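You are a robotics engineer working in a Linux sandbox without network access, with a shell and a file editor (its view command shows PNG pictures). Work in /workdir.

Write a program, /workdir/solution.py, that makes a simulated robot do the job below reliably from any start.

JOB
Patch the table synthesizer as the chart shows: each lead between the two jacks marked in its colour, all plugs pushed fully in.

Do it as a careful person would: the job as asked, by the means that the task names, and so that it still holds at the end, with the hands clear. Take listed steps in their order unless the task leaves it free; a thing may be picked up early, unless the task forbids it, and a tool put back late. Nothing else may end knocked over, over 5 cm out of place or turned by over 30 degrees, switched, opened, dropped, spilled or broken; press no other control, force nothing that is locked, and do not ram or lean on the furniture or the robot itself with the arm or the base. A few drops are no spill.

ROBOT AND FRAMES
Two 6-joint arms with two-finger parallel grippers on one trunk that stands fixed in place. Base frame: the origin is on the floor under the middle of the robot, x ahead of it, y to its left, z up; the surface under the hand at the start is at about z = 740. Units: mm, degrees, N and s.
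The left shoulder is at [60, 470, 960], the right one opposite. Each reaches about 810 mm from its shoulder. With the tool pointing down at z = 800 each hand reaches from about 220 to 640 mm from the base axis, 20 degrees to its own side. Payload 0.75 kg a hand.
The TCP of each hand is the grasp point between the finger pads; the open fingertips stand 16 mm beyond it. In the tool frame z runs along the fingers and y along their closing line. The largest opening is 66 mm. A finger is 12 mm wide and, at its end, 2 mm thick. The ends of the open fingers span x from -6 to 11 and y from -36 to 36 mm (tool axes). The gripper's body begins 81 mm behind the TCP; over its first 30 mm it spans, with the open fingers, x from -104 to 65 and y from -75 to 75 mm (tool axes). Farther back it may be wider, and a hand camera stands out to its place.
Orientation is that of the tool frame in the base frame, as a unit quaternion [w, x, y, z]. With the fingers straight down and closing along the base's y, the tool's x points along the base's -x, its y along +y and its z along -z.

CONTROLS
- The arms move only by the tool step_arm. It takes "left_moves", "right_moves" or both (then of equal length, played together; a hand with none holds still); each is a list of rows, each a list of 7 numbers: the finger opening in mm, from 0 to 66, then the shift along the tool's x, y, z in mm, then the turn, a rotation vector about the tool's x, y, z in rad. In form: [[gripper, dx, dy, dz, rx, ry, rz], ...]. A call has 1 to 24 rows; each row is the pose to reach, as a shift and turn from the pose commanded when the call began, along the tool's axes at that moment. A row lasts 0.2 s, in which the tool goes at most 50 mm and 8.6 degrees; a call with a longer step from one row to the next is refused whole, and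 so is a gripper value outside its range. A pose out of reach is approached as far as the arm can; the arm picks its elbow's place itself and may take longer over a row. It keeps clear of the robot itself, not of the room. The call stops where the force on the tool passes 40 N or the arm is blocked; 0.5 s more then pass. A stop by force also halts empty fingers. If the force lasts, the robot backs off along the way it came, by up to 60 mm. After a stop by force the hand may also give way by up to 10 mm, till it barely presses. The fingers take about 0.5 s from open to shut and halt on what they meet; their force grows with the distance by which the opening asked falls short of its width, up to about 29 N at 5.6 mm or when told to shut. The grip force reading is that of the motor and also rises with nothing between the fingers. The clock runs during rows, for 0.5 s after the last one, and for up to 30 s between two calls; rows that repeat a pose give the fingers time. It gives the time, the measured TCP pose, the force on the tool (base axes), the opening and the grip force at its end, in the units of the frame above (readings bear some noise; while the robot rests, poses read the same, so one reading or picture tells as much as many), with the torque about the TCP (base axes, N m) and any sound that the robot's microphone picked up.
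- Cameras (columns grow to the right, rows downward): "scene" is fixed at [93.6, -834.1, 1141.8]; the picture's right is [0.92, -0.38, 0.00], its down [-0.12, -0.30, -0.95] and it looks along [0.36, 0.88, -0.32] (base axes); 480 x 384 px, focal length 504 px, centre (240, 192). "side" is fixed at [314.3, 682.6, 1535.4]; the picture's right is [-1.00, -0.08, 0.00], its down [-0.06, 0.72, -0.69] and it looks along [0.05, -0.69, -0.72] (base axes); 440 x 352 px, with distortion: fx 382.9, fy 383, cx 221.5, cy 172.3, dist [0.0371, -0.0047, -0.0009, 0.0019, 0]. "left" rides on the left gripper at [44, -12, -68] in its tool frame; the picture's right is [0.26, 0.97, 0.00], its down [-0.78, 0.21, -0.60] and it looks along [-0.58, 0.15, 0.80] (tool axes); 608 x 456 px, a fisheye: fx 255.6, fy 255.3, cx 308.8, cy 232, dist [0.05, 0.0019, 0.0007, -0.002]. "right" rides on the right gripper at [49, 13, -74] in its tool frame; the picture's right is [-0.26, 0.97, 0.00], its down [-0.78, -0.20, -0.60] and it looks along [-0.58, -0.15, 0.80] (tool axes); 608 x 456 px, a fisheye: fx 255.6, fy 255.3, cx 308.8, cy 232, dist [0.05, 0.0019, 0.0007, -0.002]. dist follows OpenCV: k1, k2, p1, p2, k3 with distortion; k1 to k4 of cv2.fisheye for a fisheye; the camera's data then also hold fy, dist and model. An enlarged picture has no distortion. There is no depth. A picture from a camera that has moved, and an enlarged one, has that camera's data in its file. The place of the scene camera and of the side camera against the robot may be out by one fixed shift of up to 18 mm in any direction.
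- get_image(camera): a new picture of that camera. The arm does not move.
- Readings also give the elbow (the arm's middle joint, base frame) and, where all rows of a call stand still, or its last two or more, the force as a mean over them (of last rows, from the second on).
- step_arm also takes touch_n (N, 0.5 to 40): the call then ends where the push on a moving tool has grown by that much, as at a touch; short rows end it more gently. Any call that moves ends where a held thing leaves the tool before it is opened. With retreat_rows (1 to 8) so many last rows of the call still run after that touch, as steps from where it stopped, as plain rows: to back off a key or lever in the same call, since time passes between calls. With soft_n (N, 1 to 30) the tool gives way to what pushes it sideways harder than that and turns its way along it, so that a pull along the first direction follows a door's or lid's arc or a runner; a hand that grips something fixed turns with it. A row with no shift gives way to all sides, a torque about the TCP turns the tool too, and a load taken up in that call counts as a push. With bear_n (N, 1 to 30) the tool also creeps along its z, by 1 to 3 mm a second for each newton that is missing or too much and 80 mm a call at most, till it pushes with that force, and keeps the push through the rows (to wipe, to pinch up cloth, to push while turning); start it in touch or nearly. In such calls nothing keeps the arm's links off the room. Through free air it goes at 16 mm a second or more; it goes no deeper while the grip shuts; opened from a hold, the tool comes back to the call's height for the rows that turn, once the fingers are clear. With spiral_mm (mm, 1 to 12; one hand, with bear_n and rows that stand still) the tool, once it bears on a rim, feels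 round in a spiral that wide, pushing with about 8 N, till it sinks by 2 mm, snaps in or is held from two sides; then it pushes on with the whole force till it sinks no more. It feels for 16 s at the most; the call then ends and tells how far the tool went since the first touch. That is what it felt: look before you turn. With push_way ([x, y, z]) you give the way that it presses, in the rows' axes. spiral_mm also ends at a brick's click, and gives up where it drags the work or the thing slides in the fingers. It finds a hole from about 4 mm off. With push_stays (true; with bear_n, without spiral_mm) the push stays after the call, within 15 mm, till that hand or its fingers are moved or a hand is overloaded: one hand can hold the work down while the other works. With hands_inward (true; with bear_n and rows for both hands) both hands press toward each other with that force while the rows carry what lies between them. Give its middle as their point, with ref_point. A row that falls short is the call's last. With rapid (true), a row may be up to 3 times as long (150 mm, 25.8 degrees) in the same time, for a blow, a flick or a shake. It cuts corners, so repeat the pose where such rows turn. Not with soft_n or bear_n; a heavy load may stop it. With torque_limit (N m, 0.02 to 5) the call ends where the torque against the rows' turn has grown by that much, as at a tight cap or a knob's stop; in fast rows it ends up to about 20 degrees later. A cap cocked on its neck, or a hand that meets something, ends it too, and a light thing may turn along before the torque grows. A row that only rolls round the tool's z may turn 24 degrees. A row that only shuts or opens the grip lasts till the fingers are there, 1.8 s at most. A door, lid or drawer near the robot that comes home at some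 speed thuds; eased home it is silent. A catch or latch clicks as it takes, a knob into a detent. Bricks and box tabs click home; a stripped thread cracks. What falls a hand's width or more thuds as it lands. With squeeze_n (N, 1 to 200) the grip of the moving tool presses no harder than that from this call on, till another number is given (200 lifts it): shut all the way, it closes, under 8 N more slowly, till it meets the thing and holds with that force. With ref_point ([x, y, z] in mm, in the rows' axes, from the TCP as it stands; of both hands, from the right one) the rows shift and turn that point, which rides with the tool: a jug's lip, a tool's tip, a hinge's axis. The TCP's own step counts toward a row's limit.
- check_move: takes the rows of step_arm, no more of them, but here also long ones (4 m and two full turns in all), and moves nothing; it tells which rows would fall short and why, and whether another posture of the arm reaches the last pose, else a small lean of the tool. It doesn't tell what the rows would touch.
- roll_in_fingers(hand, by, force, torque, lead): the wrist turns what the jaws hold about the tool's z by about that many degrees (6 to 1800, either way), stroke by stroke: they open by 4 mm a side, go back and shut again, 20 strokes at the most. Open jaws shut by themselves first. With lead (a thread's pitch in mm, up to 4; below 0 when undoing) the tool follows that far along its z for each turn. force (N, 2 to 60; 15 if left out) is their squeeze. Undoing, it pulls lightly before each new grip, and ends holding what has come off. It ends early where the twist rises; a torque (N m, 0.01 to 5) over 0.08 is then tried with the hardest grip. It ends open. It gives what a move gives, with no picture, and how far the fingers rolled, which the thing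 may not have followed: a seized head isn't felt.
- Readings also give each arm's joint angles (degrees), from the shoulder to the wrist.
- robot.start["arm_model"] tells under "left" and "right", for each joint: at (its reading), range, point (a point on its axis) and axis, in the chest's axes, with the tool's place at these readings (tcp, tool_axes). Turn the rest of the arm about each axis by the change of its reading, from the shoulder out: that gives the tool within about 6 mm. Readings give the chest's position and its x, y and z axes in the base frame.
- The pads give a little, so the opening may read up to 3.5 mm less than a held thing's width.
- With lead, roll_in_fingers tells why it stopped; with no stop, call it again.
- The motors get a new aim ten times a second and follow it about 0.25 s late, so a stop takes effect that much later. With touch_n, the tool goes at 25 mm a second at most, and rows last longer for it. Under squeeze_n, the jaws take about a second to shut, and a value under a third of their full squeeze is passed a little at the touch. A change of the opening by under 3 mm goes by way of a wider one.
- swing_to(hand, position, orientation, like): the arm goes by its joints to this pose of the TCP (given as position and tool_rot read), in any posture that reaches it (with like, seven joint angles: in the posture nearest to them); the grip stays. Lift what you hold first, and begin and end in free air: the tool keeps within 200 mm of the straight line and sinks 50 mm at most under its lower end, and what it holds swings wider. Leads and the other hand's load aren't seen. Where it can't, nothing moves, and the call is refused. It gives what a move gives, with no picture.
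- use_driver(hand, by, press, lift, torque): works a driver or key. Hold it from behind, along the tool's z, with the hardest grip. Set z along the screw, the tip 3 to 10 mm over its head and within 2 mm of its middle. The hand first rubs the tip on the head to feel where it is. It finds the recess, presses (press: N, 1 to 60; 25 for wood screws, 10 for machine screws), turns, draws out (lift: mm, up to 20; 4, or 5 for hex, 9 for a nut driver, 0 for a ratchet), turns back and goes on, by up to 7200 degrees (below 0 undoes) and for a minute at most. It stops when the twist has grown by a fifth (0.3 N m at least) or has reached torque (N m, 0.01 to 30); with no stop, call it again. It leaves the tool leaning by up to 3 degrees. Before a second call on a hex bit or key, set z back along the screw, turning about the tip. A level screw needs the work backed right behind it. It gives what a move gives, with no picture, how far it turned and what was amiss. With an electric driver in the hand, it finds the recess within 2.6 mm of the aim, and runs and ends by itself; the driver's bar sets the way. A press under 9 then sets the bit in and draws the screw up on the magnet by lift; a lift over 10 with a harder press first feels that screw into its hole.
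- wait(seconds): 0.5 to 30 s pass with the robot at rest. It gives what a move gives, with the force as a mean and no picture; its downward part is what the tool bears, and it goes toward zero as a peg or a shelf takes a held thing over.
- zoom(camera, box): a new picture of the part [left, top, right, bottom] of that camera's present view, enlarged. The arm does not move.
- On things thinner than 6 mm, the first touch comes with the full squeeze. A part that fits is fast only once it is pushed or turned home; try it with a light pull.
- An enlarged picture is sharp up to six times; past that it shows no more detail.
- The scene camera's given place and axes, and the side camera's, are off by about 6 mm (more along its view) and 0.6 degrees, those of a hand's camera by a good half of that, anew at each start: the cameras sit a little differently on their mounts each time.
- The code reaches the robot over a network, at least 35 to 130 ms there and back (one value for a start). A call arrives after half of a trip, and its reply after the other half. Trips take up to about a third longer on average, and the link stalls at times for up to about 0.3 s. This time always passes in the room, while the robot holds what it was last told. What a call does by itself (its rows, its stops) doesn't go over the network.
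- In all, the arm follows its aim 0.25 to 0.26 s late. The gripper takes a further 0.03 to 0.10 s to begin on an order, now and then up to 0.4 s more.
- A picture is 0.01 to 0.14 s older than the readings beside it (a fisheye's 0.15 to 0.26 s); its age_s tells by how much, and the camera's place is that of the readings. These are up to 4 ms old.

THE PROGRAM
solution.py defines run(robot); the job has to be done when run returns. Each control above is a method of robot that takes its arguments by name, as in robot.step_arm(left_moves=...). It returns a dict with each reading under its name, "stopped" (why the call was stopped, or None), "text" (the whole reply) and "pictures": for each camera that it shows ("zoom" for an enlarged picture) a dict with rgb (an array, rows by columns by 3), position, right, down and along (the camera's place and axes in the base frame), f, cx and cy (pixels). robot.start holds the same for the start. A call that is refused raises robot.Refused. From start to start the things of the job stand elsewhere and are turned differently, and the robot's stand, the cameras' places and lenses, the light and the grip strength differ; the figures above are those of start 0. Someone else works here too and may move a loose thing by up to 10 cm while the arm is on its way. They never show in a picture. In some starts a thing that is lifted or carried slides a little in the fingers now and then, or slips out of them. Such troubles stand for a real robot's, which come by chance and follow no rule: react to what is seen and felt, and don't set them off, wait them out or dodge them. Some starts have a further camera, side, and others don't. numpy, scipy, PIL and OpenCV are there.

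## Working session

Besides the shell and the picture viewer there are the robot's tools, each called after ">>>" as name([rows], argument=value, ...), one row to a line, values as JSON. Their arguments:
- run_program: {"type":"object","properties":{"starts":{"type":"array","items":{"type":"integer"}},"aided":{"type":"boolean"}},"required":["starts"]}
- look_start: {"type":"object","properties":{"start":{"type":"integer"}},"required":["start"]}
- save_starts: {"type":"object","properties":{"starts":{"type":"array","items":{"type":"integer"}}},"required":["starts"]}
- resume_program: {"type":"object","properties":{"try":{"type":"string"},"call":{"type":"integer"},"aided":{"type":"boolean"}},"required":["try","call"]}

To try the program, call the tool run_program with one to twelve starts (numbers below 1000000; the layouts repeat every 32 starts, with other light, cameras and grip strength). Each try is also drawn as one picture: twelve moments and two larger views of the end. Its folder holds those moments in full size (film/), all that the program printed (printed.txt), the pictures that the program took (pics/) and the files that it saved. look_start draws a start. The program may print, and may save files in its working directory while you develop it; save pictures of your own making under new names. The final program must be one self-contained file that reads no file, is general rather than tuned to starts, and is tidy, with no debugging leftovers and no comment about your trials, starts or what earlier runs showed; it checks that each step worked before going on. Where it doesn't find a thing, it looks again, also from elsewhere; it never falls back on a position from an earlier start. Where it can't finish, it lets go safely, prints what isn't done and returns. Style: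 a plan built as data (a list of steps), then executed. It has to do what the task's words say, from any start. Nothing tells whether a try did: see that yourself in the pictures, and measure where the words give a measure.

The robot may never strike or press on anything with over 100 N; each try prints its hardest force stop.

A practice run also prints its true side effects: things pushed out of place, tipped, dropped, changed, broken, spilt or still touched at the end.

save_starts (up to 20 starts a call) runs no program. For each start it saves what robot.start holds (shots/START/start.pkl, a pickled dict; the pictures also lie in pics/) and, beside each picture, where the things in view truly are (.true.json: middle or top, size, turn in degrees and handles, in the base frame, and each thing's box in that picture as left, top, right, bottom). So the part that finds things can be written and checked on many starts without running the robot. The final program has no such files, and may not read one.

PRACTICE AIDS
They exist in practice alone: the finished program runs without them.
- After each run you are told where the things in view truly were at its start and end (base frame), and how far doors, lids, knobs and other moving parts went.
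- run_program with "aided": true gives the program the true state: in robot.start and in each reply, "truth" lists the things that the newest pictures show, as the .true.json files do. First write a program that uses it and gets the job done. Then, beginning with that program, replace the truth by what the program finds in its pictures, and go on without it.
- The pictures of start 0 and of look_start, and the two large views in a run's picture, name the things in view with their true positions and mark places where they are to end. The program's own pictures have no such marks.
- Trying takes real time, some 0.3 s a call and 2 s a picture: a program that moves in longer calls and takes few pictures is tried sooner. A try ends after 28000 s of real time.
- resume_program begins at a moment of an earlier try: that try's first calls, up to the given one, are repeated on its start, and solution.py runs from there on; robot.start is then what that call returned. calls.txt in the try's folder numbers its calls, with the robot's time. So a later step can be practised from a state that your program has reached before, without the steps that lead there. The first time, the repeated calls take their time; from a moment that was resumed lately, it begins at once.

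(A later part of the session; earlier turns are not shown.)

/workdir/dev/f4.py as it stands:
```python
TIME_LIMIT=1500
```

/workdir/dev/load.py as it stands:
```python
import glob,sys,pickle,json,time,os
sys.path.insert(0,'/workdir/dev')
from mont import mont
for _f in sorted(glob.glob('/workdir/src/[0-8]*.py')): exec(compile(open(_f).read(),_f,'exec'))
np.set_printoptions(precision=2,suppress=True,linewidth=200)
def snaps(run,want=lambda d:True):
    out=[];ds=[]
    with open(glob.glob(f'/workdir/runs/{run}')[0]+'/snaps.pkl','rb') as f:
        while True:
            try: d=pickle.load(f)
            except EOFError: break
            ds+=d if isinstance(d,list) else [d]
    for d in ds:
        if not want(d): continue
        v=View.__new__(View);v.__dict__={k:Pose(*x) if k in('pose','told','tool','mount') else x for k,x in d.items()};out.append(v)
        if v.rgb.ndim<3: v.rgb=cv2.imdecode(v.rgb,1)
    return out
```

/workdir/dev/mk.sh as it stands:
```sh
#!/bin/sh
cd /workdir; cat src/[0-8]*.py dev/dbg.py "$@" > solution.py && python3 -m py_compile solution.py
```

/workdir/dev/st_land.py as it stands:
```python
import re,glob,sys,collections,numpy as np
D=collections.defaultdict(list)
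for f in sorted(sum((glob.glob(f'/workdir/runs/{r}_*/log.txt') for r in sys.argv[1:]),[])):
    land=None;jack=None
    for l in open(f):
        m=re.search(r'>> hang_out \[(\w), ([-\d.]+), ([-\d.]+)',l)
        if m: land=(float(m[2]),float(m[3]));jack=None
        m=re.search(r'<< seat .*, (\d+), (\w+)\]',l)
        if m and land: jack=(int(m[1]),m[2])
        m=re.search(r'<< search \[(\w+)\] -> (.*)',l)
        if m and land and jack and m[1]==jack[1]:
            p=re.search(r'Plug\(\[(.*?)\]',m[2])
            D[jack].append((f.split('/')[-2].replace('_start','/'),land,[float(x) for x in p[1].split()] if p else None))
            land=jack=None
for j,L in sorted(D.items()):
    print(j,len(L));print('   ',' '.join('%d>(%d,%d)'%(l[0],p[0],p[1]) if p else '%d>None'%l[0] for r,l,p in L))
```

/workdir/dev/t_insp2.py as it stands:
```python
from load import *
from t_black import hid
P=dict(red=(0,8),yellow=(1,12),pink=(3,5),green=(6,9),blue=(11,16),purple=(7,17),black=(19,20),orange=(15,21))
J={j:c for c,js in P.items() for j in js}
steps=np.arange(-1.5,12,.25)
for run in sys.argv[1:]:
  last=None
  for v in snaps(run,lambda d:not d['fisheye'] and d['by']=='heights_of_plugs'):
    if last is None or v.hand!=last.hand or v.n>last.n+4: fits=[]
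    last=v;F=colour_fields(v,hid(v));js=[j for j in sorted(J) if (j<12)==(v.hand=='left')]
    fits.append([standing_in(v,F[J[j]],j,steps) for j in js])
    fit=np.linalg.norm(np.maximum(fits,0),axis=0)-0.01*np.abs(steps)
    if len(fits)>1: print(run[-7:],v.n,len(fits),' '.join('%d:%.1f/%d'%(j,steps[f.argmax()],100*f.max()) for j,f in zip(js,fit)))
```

View /workdir/view/a.png

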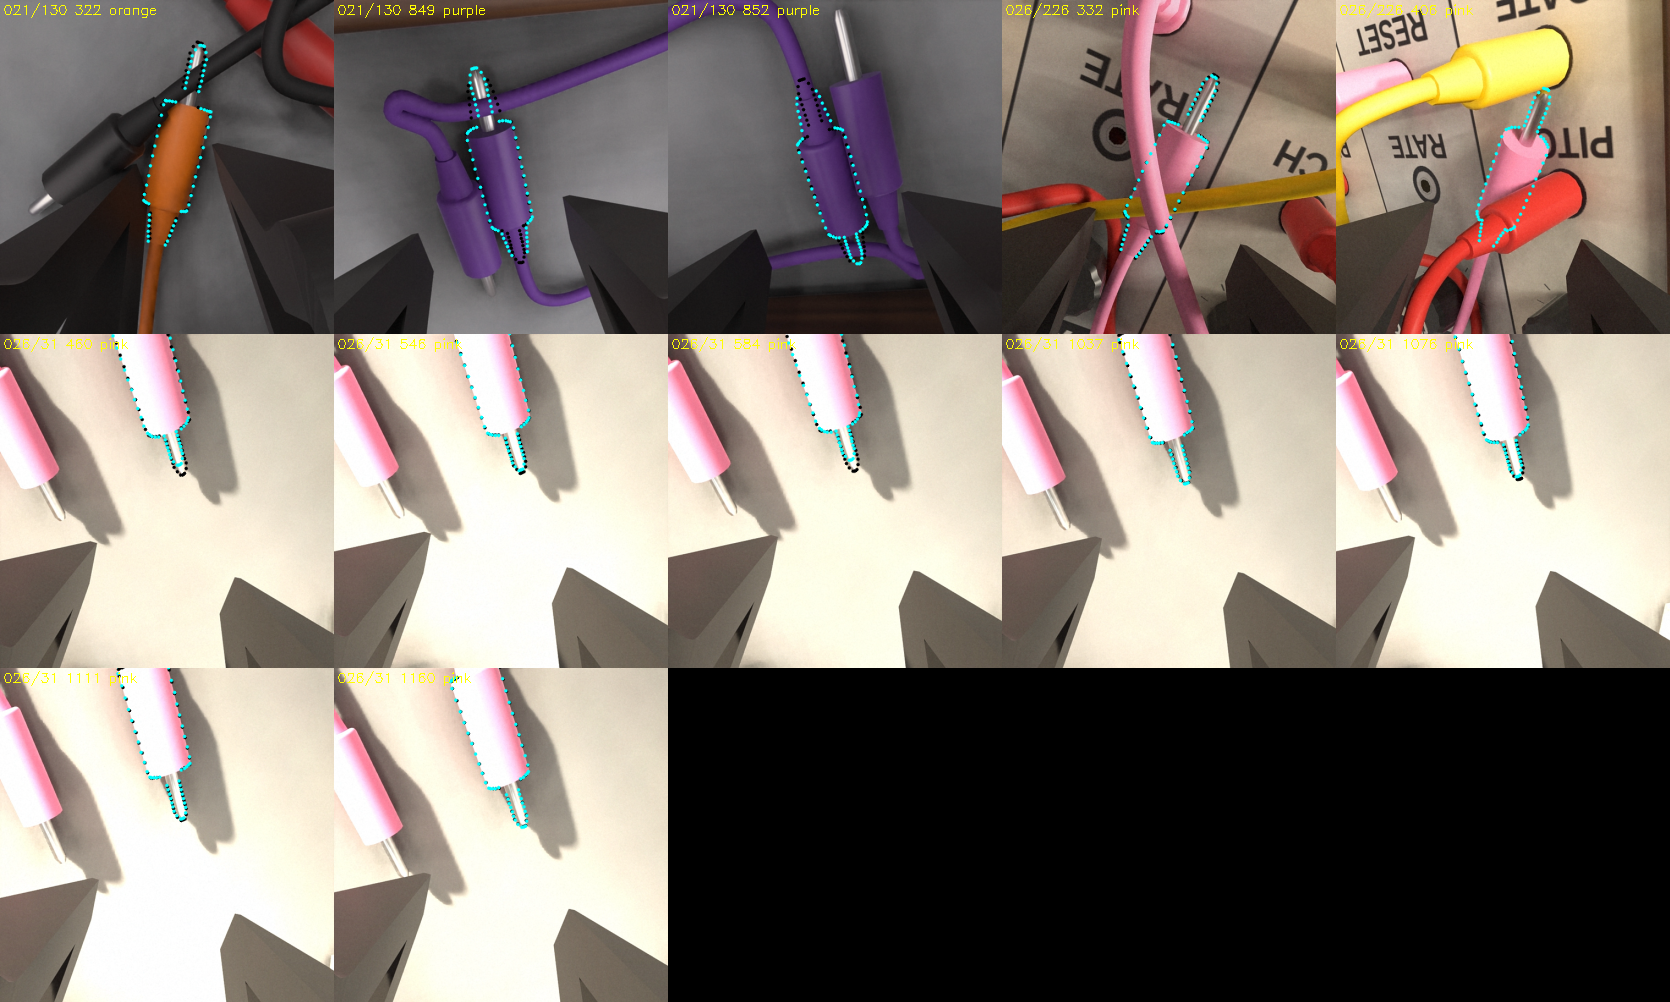

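```bash
cd /workdir/dev; timeout 300 python3 t_insp2.py 026_start31 026_start235 026_start259 026_start226 $(cd ../runs; ls -d 0[12]*start56) 2>&1 | grep " 0:" | cut -c1-220; cd ..; sh dev/mk.sh dev/f4.py; cd dev; timeout 250 python3 t_mock.py "[(450,0,795,0)]" 2>&1 | tail -5 | cut -c1-300
```

```text
start31 1000 2 0:-0.2/49 1:0.2/53 3:0.0/0 5:0.0/0 6:-0.2/75 7:0.0/93 8:0.0/42 9:0.2/79 11:0.0/88
tart235 561 2 0:-0.2/53 1:0.0/76 3:0.0/0 5:0.0/67 6:0.0/94 7:0.0/0 8:0.0/68 9:-0.2/87 11:0.0/85
tart235 564 3 0:0.0/88 1:0.0/96 3:0.0/0 5:0.2/92 6:0.0/114 7:0.0/0 8:0.0/77 9:-0.2/103 11:0.0/107
tart235 567 4 0:-0.2/102 1:0.0/108 3:0.0/0 5:0.2/99 6:0.0/129 7:0.0/0 8:0.0/91 9:-0.2/123 11:0.0/127
tart235 987 2 0:-0.2/53 1:-0.5/69 3:0.0/0 5:0.2/69 6:0.0/75 7:0.0/102 8:0.0/63 9:-0.2/88 11:-0.2/91
tart235 1021 2 0:0.0/54 1:0.0/82 3:0.2/95 5:0.2/63 6:0.0/75 7:0.0/106 8:0.0/47 9:0.0/83 11:0.0/94
tart259 668 2 0:0.0/53 1:-0.2/60 3:0.0/95 5:0.0/57 6:0.0/79 7:0.0/102 8:-0.5/46 9:-0.2/77 11:0.0/101
tart226 901 2 0:0.0/57 1:-0.2/54 3:-0.5/88 5:-0.5/45 6:-0.2/72 7:0.0/94 8:-0.5/51 9:-0.5/60 11:0.0/80
550 All leads are patched.
(450, 0, 795, 0) 824 s 8r12(0) 5r30(0) 5l-12(0) 0l-6(0) 1l-6(0) 12l-6(0) 5l-18(0) 3l-12(0) 9r12(0) 6r18(0) 11l-18(0) 16l-30(2) 17r12(0) 7r12(0) 15l-18(0) 15r12(0) 20r6(0) 19r12(0) 21r6(0) 15r12(0)
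```

>>> run_program(starts=[31,56,226,235,236,263,271,277])

```text
start 31: the program ran to its end; ended at 824 s after 681 calls; force stops 0; side effects: none; picture: runs/027_start31/film.png
truly, at the start (base frame, mm): red patch lead middle [398.0, -349.0, 743.0]; red plug middle [397.0, -252.0, 746.0], turned 118.0 degrees; red plug middle [434.0, -259.0, 746.0], turned 9.0 degrees; yellow patch lead middle [316.0, 233.0, 743.0]; yellow plug middle [305.0, 137.0, 746.0], turned 156.0 degrees; yellow plug middle [342.0, 141.0, 746.0], turned 114.0 degrees; pink patch lead middle [615.0, 359.0, 743.0]; pink plug middle [600.0, 263.0, 746.0], turned 18.0 degrees; pink plug middle [638.0, 265.0, 746.0], turned 164.0 degrees; green patch lead middle [299.0, -325.0, 743.0]; green plug middle [311.0, -229.0, 746.0], turned 2.0 degrees; green plug middle [347.0, -241.0, 746.0], turned 150.0 degrees; purple patch lead middle [619.0, -324.0, 743.0]; purple plug middle [561.0, -247.0, 746.0], turned -179.0 degrees; purple plug middle [595.0, -230.0, 746.0], turned 46.0 degrees; blue patch lead middle [286.0, 306.0, 745.0]
truly, at the end (base frame, mm): red patch lead middle [534.0, 86.0, 854.0]; red plug middle [501.0, 21.0, 807.0], turned 3.0 degrees; red plug middle [500.0, 133.0, 807.0], turned 77.0 degrees; yellow patch lead middle [509.0, 51.0, 858.0]; yellow plug middle [468.0, 133.0, 807.0], turned 166.0 degrees; yellow plug middle [501.0, -35.0, 807.0], turned -64.0 degrees; pink patch lead middle [459.0, 131.0, 869.0]; pink plug middle [468.0, 77.0, 807.0], turned 161.0 degrees; pink plug middle [404.0, 133.0, 807.0], turned 1.0 degrees; green patch lead middle [472.0, 51.0, 883.0]; green plug middle [469.0, 21.0, 807.0], turned -6.0 degrees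; green plug middle [436.0, 77.0, 807.0], turned 58.0 degrees; purple patch lead middle [461.0, 3.0, 869.0]; purple plug middle [404.0, 76.0, 807.0], turned 13.0 degrees; purple plug middle [469.0, -91.0, 807.0], turned 5.0 degrees; blue patch lead middle [443.0, -61.0, 836.0]
681 All leads are patched.

start 56: the program ran to its end; ended at 820 s after 629 calls; force stops 0; side effects: none; picture: runs/027_start56/film.png
truly, at the start (base frame, mm): red patch lead middle [371.0, -349.0, 743.0]; red plug middle [371.0, -252.0, 746.0], turned 72.0 degrees; red plug middle [409.0, -260.0, 746.0], turned 39.0 degrees; yellow patch lead middle [393.0, 327.0, 743.0]; yellow plug middle [361.0, 236.0, 746.0], turned 41.0 degrees; yellow plug middle [399.0, 230.0, 746.0], turned 108.0 degrees; pink patch lead middle [684.0, 249.0, 743.0]; pink plug middle [656.0, 156.0, 746.0], turned 9.0 degrees; pink plug middle [693.0, 152.0, 746.0], turned 156.0 degrees; green patch lead middle [267.0, -412.0, 743.0]; green plug middle [291.0, -318.0, 746.0], turned -24.0 degrees; green plug middle [325.0, -334.0, 746.0], turned -23.0 degrees; purple patch lead middle [584.0, -369.0, 743.0]; purple plug middle [544.0, -280.0, 746.0], turned 169.0 degrees; purple plug middle [581.0, -272.0, 746.0], turned 34.0 degrees; blue patch lead middle [309.0, 295.0, 743.0]
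truly, at the end (base frame, mm): red patch lead middle [477.0, 61.0, 846.0]; red plug middle [435.0, 117.0, 807.0], turned 1.0 degrees; red plug middle [436.0, 5.0, 807.0], turned 9.0 degrees; yellow patch lead middle [446.0, 33.0, 852.0]; yellow plug middle [403.0, 116.0, 807.0], turned 159.0 degrees; yellow plug middle [436.0, -51.0, 807.0], turned -83.0 degrees; pink patch lead middle [420.0, 94.0, 851.0]; pink plug middle [403.0, 61.0, 807.0], turned -168.0 degrees; pink plug middle [339.0, 116.0, 807.0], turned -39.0 degrees; green patch lead middle [416.0, 15.0, 858.0]; green plug middle [404.0, 5.0, 807.0], turned 23.0 degrees; green plug middle [371.0, 60.0, 807.0], turned 20.0 degrees; purple patch lead middle [394.0, -14.0, 873.0]; purple plug middle [339.0, 60.0, 807.0], turned -7.0 degrees; purple plug middle [404.0, -107.0, 807.0], turned 23.0 degrees; blue patch lead middle [415.0, -47.0, 855.0]
629 All leads are patched.

start 226: the program ran to its end; ended at 805 s after 643 calls; force stops 0; side effects: none; picture: runs/027_start226/film.png
truly, at the start (base frame, mm): red patch lead middle [494.0, -340.0, 743.0]; red plug middle [444.0, -259.0, 746.0], turned 140.0 degrees; red plug middle [479.0, -243.0, 746.0], turned 46.0 degrees; yellow patch lead middle [457.0, 396.0, 743.0]; yellow plug middle [447.0, 300.0, 746.0], turned 54.0 degrees; yellow plug middle [484.0, 303.0, 746.0], turned 121.0 degrees; pink patch lead middle [650.0, 288.0, 743.0]; pink plug middle [629.0, 194.0, 746.0], turned 13.0 degrees; pink plug middle [666.0, 192.0, 746.0], turned 160.0 degrees; green patch lead middle [388.0, -327.0, 743.0]; green plug middle [364.0, -233.0, 746.0], turned 24.0 degrees; green plug middle [402.0, -231.0, 746.0], turned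 172.0 degrees; purple patch lead middle [668.0, -315.0, 743.0]; purple plug middle [616.0, -233.0, 746.0], turned 177.0 degrees; purple plug middle [652.0, -219.0, 746.0], turned 42.0 degrees; blue patch lead middle [362.0, 337.0, 743.0]
truly, at the end (base frame, mm): red patch lead middle [527.0, 100.0, 858.0]; red plug middle [482.0, 150.0, 807.0], turned 9.0 degrees; red plug middle [493.0, 39.0, 807.0], turned 13.0 degrees; yellow patch lead middle [499.0, 67.0, 855.0]; yellow plug middle [451.0, 147.0, 807.0], turned 164.0 degrees; yellow plug middle [497.0, -17.0, 807.0], turned -60.0 degrees; pink patch lead middle [420.0, 120.0, 894.0]; pink plug middle [455.0, 91.0, 807.0], turned 180.0 degrees; pink plug middle [387.0, 141.0, 807.0], turned -4.0 degrees; green patch lead middle [481.0, 79.0, 873.0]; green plug middle [424.0, 88.0, 807.0], turned -10.0 degrees; green plug middle [460.0, 36.0, 807.0], turned 12.0 degrees; purple patch lead middle [450.0, 20.0, 851.0]; purple plug middle [471.0, -76.0, 807.0], turned 3.0 degrees; purple plug middle [392.0, 85.0, 807.0], turned -159.0 degrees; blue patch lead middle [481.0, -15.0, 844.0]
643 All leads are patched.

start 235: the program ran to its end; ended at 856 s after 682 calls; force stops 0; side effects: none; picture: runs/027_start235/film.png
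truly, at the start (base frame, mm): red patch lead middle [451.0, -346.0, 743.0]; red plug middle [447.0, -249.0, 746.0], turned 116.0 degrees; red plug middle [485.0, -255.0, 746.0], turned 12.0 degrees; yellow patch lead middle [361.0, 338.0, 745.0]; yellow plug middle [344.0, 243.0, 746.0], turned 179.0 degrees; yellow plug middle [382.0, 243.0, 746.0], turned -166.0 degrees; pink patch lead middle [626.0, 338.0, 743.0]; pink plug middle [665.0, 249.0, 746.0], turned 53.0 degrees; pink plug middle [696.0, 271.0, 746.0], turned -167.0 degrees; green patch lead middle [375.0, -352.0, 743.0]; green plug middle [338.0, -262.0, 746.0], turned 31.0 degrees; green plug middle [375.0, -255.0, 746.0], turned -180.0 degrees; purple patch lead middle [614.0, -365.0, 743.0]; purple plug middle [591.0, -271.0, 746.0], turned 158.0 degrees; purple plug middle [629.0, -269.0, 746.0], turned 23.0 degrees; blue patch lead middle [384.0, 261.0, 743.0]
truly, at the end (base frame, mm): red patch lead middle [583.0, 98.0, 865.0]; red plug middle [537.0, 146.0, 807.0], turned 17.0 degrees; red plug middle [553.0, 36.0, 807.0], turned 14.0 degrees; yellow patch lead middle [559.0, 67.0, 858.0]; yellow plug middle [561.0, -20.0, 807.0], turned 126.0 degrees; yellow plug middle [505.0, 141.0, 807.0], turned 163.0 degrees; pink patch lead middle [509.0, 135.0, 878.0]; pink plug middle [513.0, 86.0, 807.0], turned -177.0 degrees; pink plug middle [442.0, 133.0, 807.0], turned 7.0 degrees; green patch lead middle [542.0, 75.0, 870.0]; green plug middle [482.0, 82.0, 807.0], turned 11.0 degrees; green plug middle [521.0, 31.0, 807.0], turned 15.0 degrees; purple patch lead middle [510.0, 6.0, 875.0]; purple plug middle [450.0, 77.0, 807.0], turned 42.0 degrees; purple plug middle [538.0, -80.0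, 807.0], turned 0.0 degrees; blue patch lead middle [536.0, -4.0, 856.0]
682 All leads are patched.

start 236: the program ran to its end; ended at 854 s after 690 calls; force stops 0; side effects: none; picture: runs/027_start236/film.png
truly, at the start (base frame, mm): red patch lead middle [403.0, -383.0, 743.0]; red plug middle [399.0, -286.0, 746.0], turned 116.0 degrees; red plug middle [436.0, -292.0, 746.0], turned 12.0 degrees; yellow patch lead middle [386.0, 291.0, 743.0]; yellow plug middle [373.0, 195.0, 746.0], turned 36.0 degrees; yellow plug middle [411.0, 197.0, 746.0], turned 136.0 degrees; pink patch lead middle [613.0, 293.0, 743.0]; pink plug middle [572.0, 205.0, 746.0], turned 1.0 degrees; pink plug middle [609.0, 196.0, 746.0], turned 148.0 degrees; green patch lead middle [346.0, -402.0, 743.0]; green plug middle [315.0, -310.0, 746.0], turned 28.0 degrees; green plug middle [352.0, -305.0, 746.0], turned 177.0 degrees; purple patch lead middle [655.0, -377.0, 743.0]; purple plug middle [587.0, -307.0, 746.0], turned -171.0 degrees; purple plug middle [619.0, -287.0, 746.0], turned 54.0 degrees; blue patch lead middle [326.0, 301.0, 743.0]
truly, at the end (base frame, mm): red patch lead middle [527.0, 51.0, 861.0]; red plug middle [477.0, 97.0, 807.0], turned -5.0 degrees; red plug middle [499.0, -12.0, 807.0], turned 20.0 degrees; yellow patch lead middle [504.0, 18.0, 856.0]; yellow plug middle [510.0, -67.0, 807.0], turned 99.0 degrees; yellow plug middle [446.0, 91.0, 807.0], turned 160.0 degrees; pink patch lead middle [419.0, 52.0, 895.0]; pink plug middle [457.0, 36.0, 807.0], turned 168.0 degrees; pink plug middle [383.0, 79.0, 807.0], turned 7.0 degrees; green patch lead middle [480.0, 21.0, 881.0]; green plug middle [426.0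, 30.0, 807.0], turned -5.0 degrees; green plug middle [468.0, -19.0, 807.0], turned 18.0 degrees; purple patch lead middle [439.0, -40.0, 845.0]; purple plug middle [490.0, -128.0, 807.0], turned 3.0 degrees; purple plug middle [394.0, 24.0, 807.0], turned -128.0 degrees; blue patch lead middle [478.0, -76.0, 829.0]
690 All leads are patched.

start 263: the program ran to its end; ended at 834 s after 667 calls; force stops 0; side effects: none; picture: runs/027_start263/film.png
truly, at the start (base frame, mm): red patch lead middle [409.0, -301.0, 743.0]; red plug middle [394.0, -205.0, 746.0], turned 120.0 degrees; red plug middle [432.0, -207.0, 746.0], turned 20.0 degrees; yellow patch lead middle [407.0, 400.0, 743.0]; yellow plug middle [392.0, 304.0, 746.0], turned 52.0 degrees; yellow plug middle [430.0, 306.0, 746.0], turned 118.0 degrees; pink patch lead middle [602.0, 379.0, 743.0]; pink plug middle [626.0, 285.0, 746.0], turned 41.0 degrees; pink plug middle [660.0, 302.0, 746.0], turned -173.0 degrees; green patch lead middle [335.0, -310.0, 743.0]; green plug middle [317.0, -214.0, 746.0], turned 20.0 degrees; green plug middle [355.0, -215.0, 746.0], turned 168.0 degrees; purple patch lead middle [590.0, -322.0, 743.0]; purple plug middle [569.0, -227.0, 746.0], turned 157.0 degrees; purple plug middle [607.0, -226.0, 746.0], turned 22.0 degrees; blue patch lead middle [334.0, 452.0, 743.0]
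truly, at the end (base frame, mm): red patch lead middle [516.0, 149.0, 851.0]; red plug middle [480.0, 93.0, 807.0], turned 43.0 degrees; red plug middle [483.0, 204.0, 807.0], turned 78.0 degrees; yellow patch lead middle [448.0, 88.0, 837.0]; yellow plug middle [451.0, 205.0, 807.0], turned 171.0 degrees; yellow plug middle [479.0, 37.0, 807.0], turned -74.0 degrees; pink patch lead middle [460.0, 205.0, 858.0]; pink plug middle [449.0, 149.0, 807.0], turned -174.0 degrees; pink plug middle [387.0, 207.0, 807.0], turned 8.0 degrees; green patch lead middle [455.0, 132.0, 884.0]; green plug middle [448.0, 93.0, 807.0], turned 13.0 degrees; green plug middle [418.0, 150.0, 807.0], turned 94.0 degrees; purple patch lead middle [437.0, 73.0, 865.0]; purple plug middle [386.0, 151.0, 807.0], turned 43.0 degrees; purple plug middle [445.0, -19.0, 807.0], turned 4.0 degrees; blue patch lead middle [431.0, 3.0, 824.0]
667 All leads are patched.

start 271: the program ran to its end; ended at 853 s after 680 calls; force stops 0; side effects: none; picture: runs/027_start271/film.png
truly, at the start (base frame, mm): red patch lead middle [417.0, -324.0, 743.0]; red plug middle [398.0, -229.0, 746.0], turned 128.0 degrees; red plug middle [436.0, -229.0, 746.0], turned 20.0 degrees; yellow patch lead middle [382.0, 393.0, 743.0]; yellow plug middle [368.0, 297.0, 746.0], turned 36.0 degrees; yellow plug middle [405.0, 299.0, 746.0], turned 135.0 degrees; pink patch lead middle [558.0, 332.0, 744.0]; pink plug middle [594.0, 241.0, 746.0], turned -107.0 degrees; pink plug middle [624.0, 263.0, 746.0], turned -93.0 degrees; green patch lead middle [325.0, -333.0, 743.0]; green plug middle [319.0, -237.0, 746.0], turned 13.0 degrees; green plug middle [356.0, -242.0, 746.0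], turned 161.0 degrees; purple patch lead middle [582.0, -307.0, 743.0]; purple plug middle [594.0, -211.0, 746.0], turned 137.0 degrees; purple plug middle [630.0, -223.0, 746.0], turned 2.0 degrees; blue patch lead middle [277.0, 339.0, 743.0]
truly, at the end (base frame, mm): red patch lead middle [479.0, 95.0, 857.0]; red plug middle [441.0, 151.0, 807.0], turned 21.0 degrees; red plug middle [435.0, 39.0, 807.0], turned 24.0 degrees; yellow patch lead middle [403.0, 36.0, 835.0]; yellow plug middle [409.0, 152.0, 807.0], turned 163.0 degrees; yellow plug middle [432.0, -17.0, 807.0], turned -77.0 degrees; pink patch lead middle [369.0, 127.0, 895.0]; pink plug middle [406.0, 97.0, 807.0], turned 178.0 degrees; pink plug middle [345.0, 156.0, 807.0], turned -19.0 degrees; green patch lead middle [415.0, 73.0, 872.0]; green plug middle [403.0, 41.0, 807.0], turned 16.0 degrees; green plug middle [374.0, 98.0, 807.0], turned 61.0 degrees; purple patch lead middle [387.0, 22.0, 866.0]; purple plug middle [397.0, -71.0, 807.0], turned 0.0 degrees; purple plug middle [342.0, 100.0, 807.0], turned -145.0 degrees; blue patch lead middle [389.0, -43.0, 836.0]
680 All leads are patched.

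start 277: the program ran to its end; ended at 832 s after 644 calls; force stops 0; side effects: none; picture: runs/027_start277/film.png
truly, at the start (base frame, mm): red patch lead middle [390.0, -307.0, 743.0]; red plug middle [376.0, -211.0, 746.0], turned 118.0 degrees; red plug middle [414.0, -213.0, 746.0], turned 20.0 degrees; yellow patch lead middle [368.0, 349.0, 744.0]; yellow plug middle [377.0, 252.0, 746.0], turned -167.0 degrees; yellow plug middle [410.0, 263.0, 746.0], turned -165.0 degrees; pink patch lead middle [720.0, 322.0, 743.0]; pink plug middle [650.0, 255.0, 746.0], turned -20.0 degrees; pink plug middle [681.0, 233.0, 746.0], turned 127.0 degrees; green patch lead middle [338.0, -376.0, 743.0]; green plug middle [320.0, -281.0, 746.0], turned 20.0 degrees; green plug middle [358.0, -281.0, 746.0], turned 168.0 degrees; purple patch lead middle [608.0, -292.0, 743.0]; purple plug middle [580.0, -199.0, 746.0], turned 161.0 degrees; purple plug middle [617.0, -195.0, 746.0], turned 26.0 degrees; blue patch lead middle [326.0, 370.0, 744.0]
truly, at the end (base frame, mm): red patch lead middle [497.0, 103.0, 862.0]; red plug middle [459.0, 159.0, 808.0], turned 16.0 degrees; red plug middle [457.0, 48.0, 807.0], turned 24.0 degrees; yellow patch lead middle [466.0, 77.0, 859.0]; yellow plug middle [456.0, -8.0, 807.0], turned 113.0 degrees; yellow plug middle [427.0, 160.0, 808.0], turned 159.0 degrees; pink patch lead middle [396.0, 130.0, 896.0]; pink plug middle [426.0, 104.0, 807.0], turned 179.0 degrees; pink plug middle [363.0, 161.0, 807.0], turned 37.0 degrees; green patch lead middle [451.0, 92.0, 871.0]; green plug middle [394.0, 105.0, 807.0], turned -11.0 degrees; green plug middle [425.0, 48.0, 807.0], turned 23.0 degrees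; purple patch lead middle [404.0, 35.0, 861.0]; purple plug middle [422.0, -64.0, 807.0], turned 3.0 degrees; purple plug middle [362.0, 105.0, 807.0], turned -178.0 degrees; blue patch lead middle [437.0, -2.0, 846.0]
644 All leads are patched.
```

```bash
cd /workdir/dev; timeout 560 python3 t_insp2.py $(cd ../runs; ls -d 027_*) 2>&1 | cut -c1-220; python3 st_land.py 027; df -h /workdir | tail -1
```

```text
tart226 634 2 12:0.0/47 15:0.0/74 16:0.2/71 17:0.0/64 19:-0.5/80 20:-1.5/39 21:-0.2/76
tart226 641 2 0:-0.2/56 1:-0.2/58 3:-0.2/91 5:-0.2/53 6:-0.2/75 7:-0.2/94 8:-0.2/32 9:-0.2/59 11:0.2/81
tart235 673 2 12:0.0/75 15:-0.5/98 16:-0.2/58 17:0.0/80 19:-1.5/83 20:-1.5/37 21:0.0/95
tart235 680 2 0:-0.5/49 1:-0.2/55 3:0.0/109 5:0.2/68 6:0.0/85 7:0.0/95 8:0.0/50 9:0.0/77 11:-0.2/94
tart236 681 2 12:-0.2/40 15:-0.2/104 16:0.0/57 17:0.2/83 19:-1.2/69 20:-1.0/46 21:-0.2/85
tart236 688 2 0:-0.2/52 1:-0.8/56 3:0.2/97 5:0.0/49 6:0.0/57 7:0.0/85 8:-0.5/47 9:-0.2/61 11:0.0/86
tart263 658 2 12:0.2/62 15:0.0/97 16:0.2/55 17:0.0/65 19:-0.5/91 20:-1.2/43 21:0.0/82
tart263 665 2 0:-0.8/53 1:0.8/49 3:0.2/110 5:0.2/57 6:-0.2/67 7:0.0/97 8:0.0/53 9:0.0/57 11:-0.2/82
tart271 671 2 12:0.0/62 15:0.5/89 16:0.0/59 17:0.0/68 19:-0.5/102 20:-1.0/36 21:0.0/87
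tart271 678 2 0:0.0/55 1:0.2/61 3:0.0/117 5:0.2/66 6:0.0/73 7:0.0/100 8:0.0/46 9:0.0/64 11:0.0/85
tart277 635 2 12:0.0/57 15:-0.2/99 16:0.2/57 17:0.0/70 19:-0.8/97 20:-1.0/45 21:0.2/86
tart277 642 2 0:0.0/53 1:0.0/54 3:0.2/112 5:0.5/60 6:0.0/80 7:0.0/92 8:0.0/55 9:-0.2/75 11:-0.2/96
start31 672 2 12:0.5/62 15:0.2/97 16:0.0/40 17:0.2/68 19:-0.8/68 20:-1.0/36 21:0.0/83
start31 679 2 0:-0.5/46 1:0.0/50 3:0.0/103 5:-0.5/47 6:-0.5/74 7:0.0/98 8:0.0/44 9:0.0/91 11:0.0/89
start56 620 2 12:0.0/62 15:0.0/86 16:0.5/54 17:0.2/53 19:-0.5/93 20:-0.5/30 21:0.0/72
start56 627 2 0:0.0/53 1:1.0/52 3:0.2/94 5:0.2/55 6:-0.5/74 7:-0.2/93 8:-0.5/43 9:-0.2/73 11:0.0/87
(1, 'yellow') 8
    5>(45,221) -25>(48,256) -15>(25,249) -25>(51,212) -15>(46,219) -25>(13,258) -15>(36,220) -15>(47,225)
(5, 'pink') 8
    5>(47,207) -25>(0,208) -15>(18,211) -25>(10,208) -15>(40,208) -25>(3,196) -15>(19,207) -15>(8,211)
(8, 'red') 8
    -15>(41,-191) 45>(79,-191) 15>(61,-191) -25>(64,-191) 5>(45,-191) -5>(43,-196) -5>(74,-193) 15>(60,-191)
(9, 'green') 8
    -15>(31,-191) 45>(63,-191) -15>(31,-191) -25>(40,-190) -15>(62,-191) -15>(29,-189) -25>(34,-192) -15>(66,-190)
(11, 'blue') 8
    -25>(-12,206) -25>(-29,203) -25>(39,232) -25>(27,192) -25>(11,213) -25>(40,227) -25>(22,217) -25>(42,232)
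(17, 'purple') 8
    -15>(18,-206) 45>(50,-234) 25>(57,-211) -25>(9,-224) -15>(39,-228) -15>(17,-208) 45>(61,-227) -15>(19,-218)
(20, 'black') 8
    -15>(59,-223) 45>(89,-240) 25>(32,-211) -25>(35,-208) 5>(33,-227) -5>(-13,-136) 45>(83,-260) 15>(66,-243)
(21, 'orange') 8
    -15>(19,-220) -15>(-45,-294) -15>(25,-231) -15>(2,-227) -15>(16,-239) -15>(30,-218) -15>(42,-210) -15>(4,-217)
/dev/vda        252G   11G   71G  14% /
```

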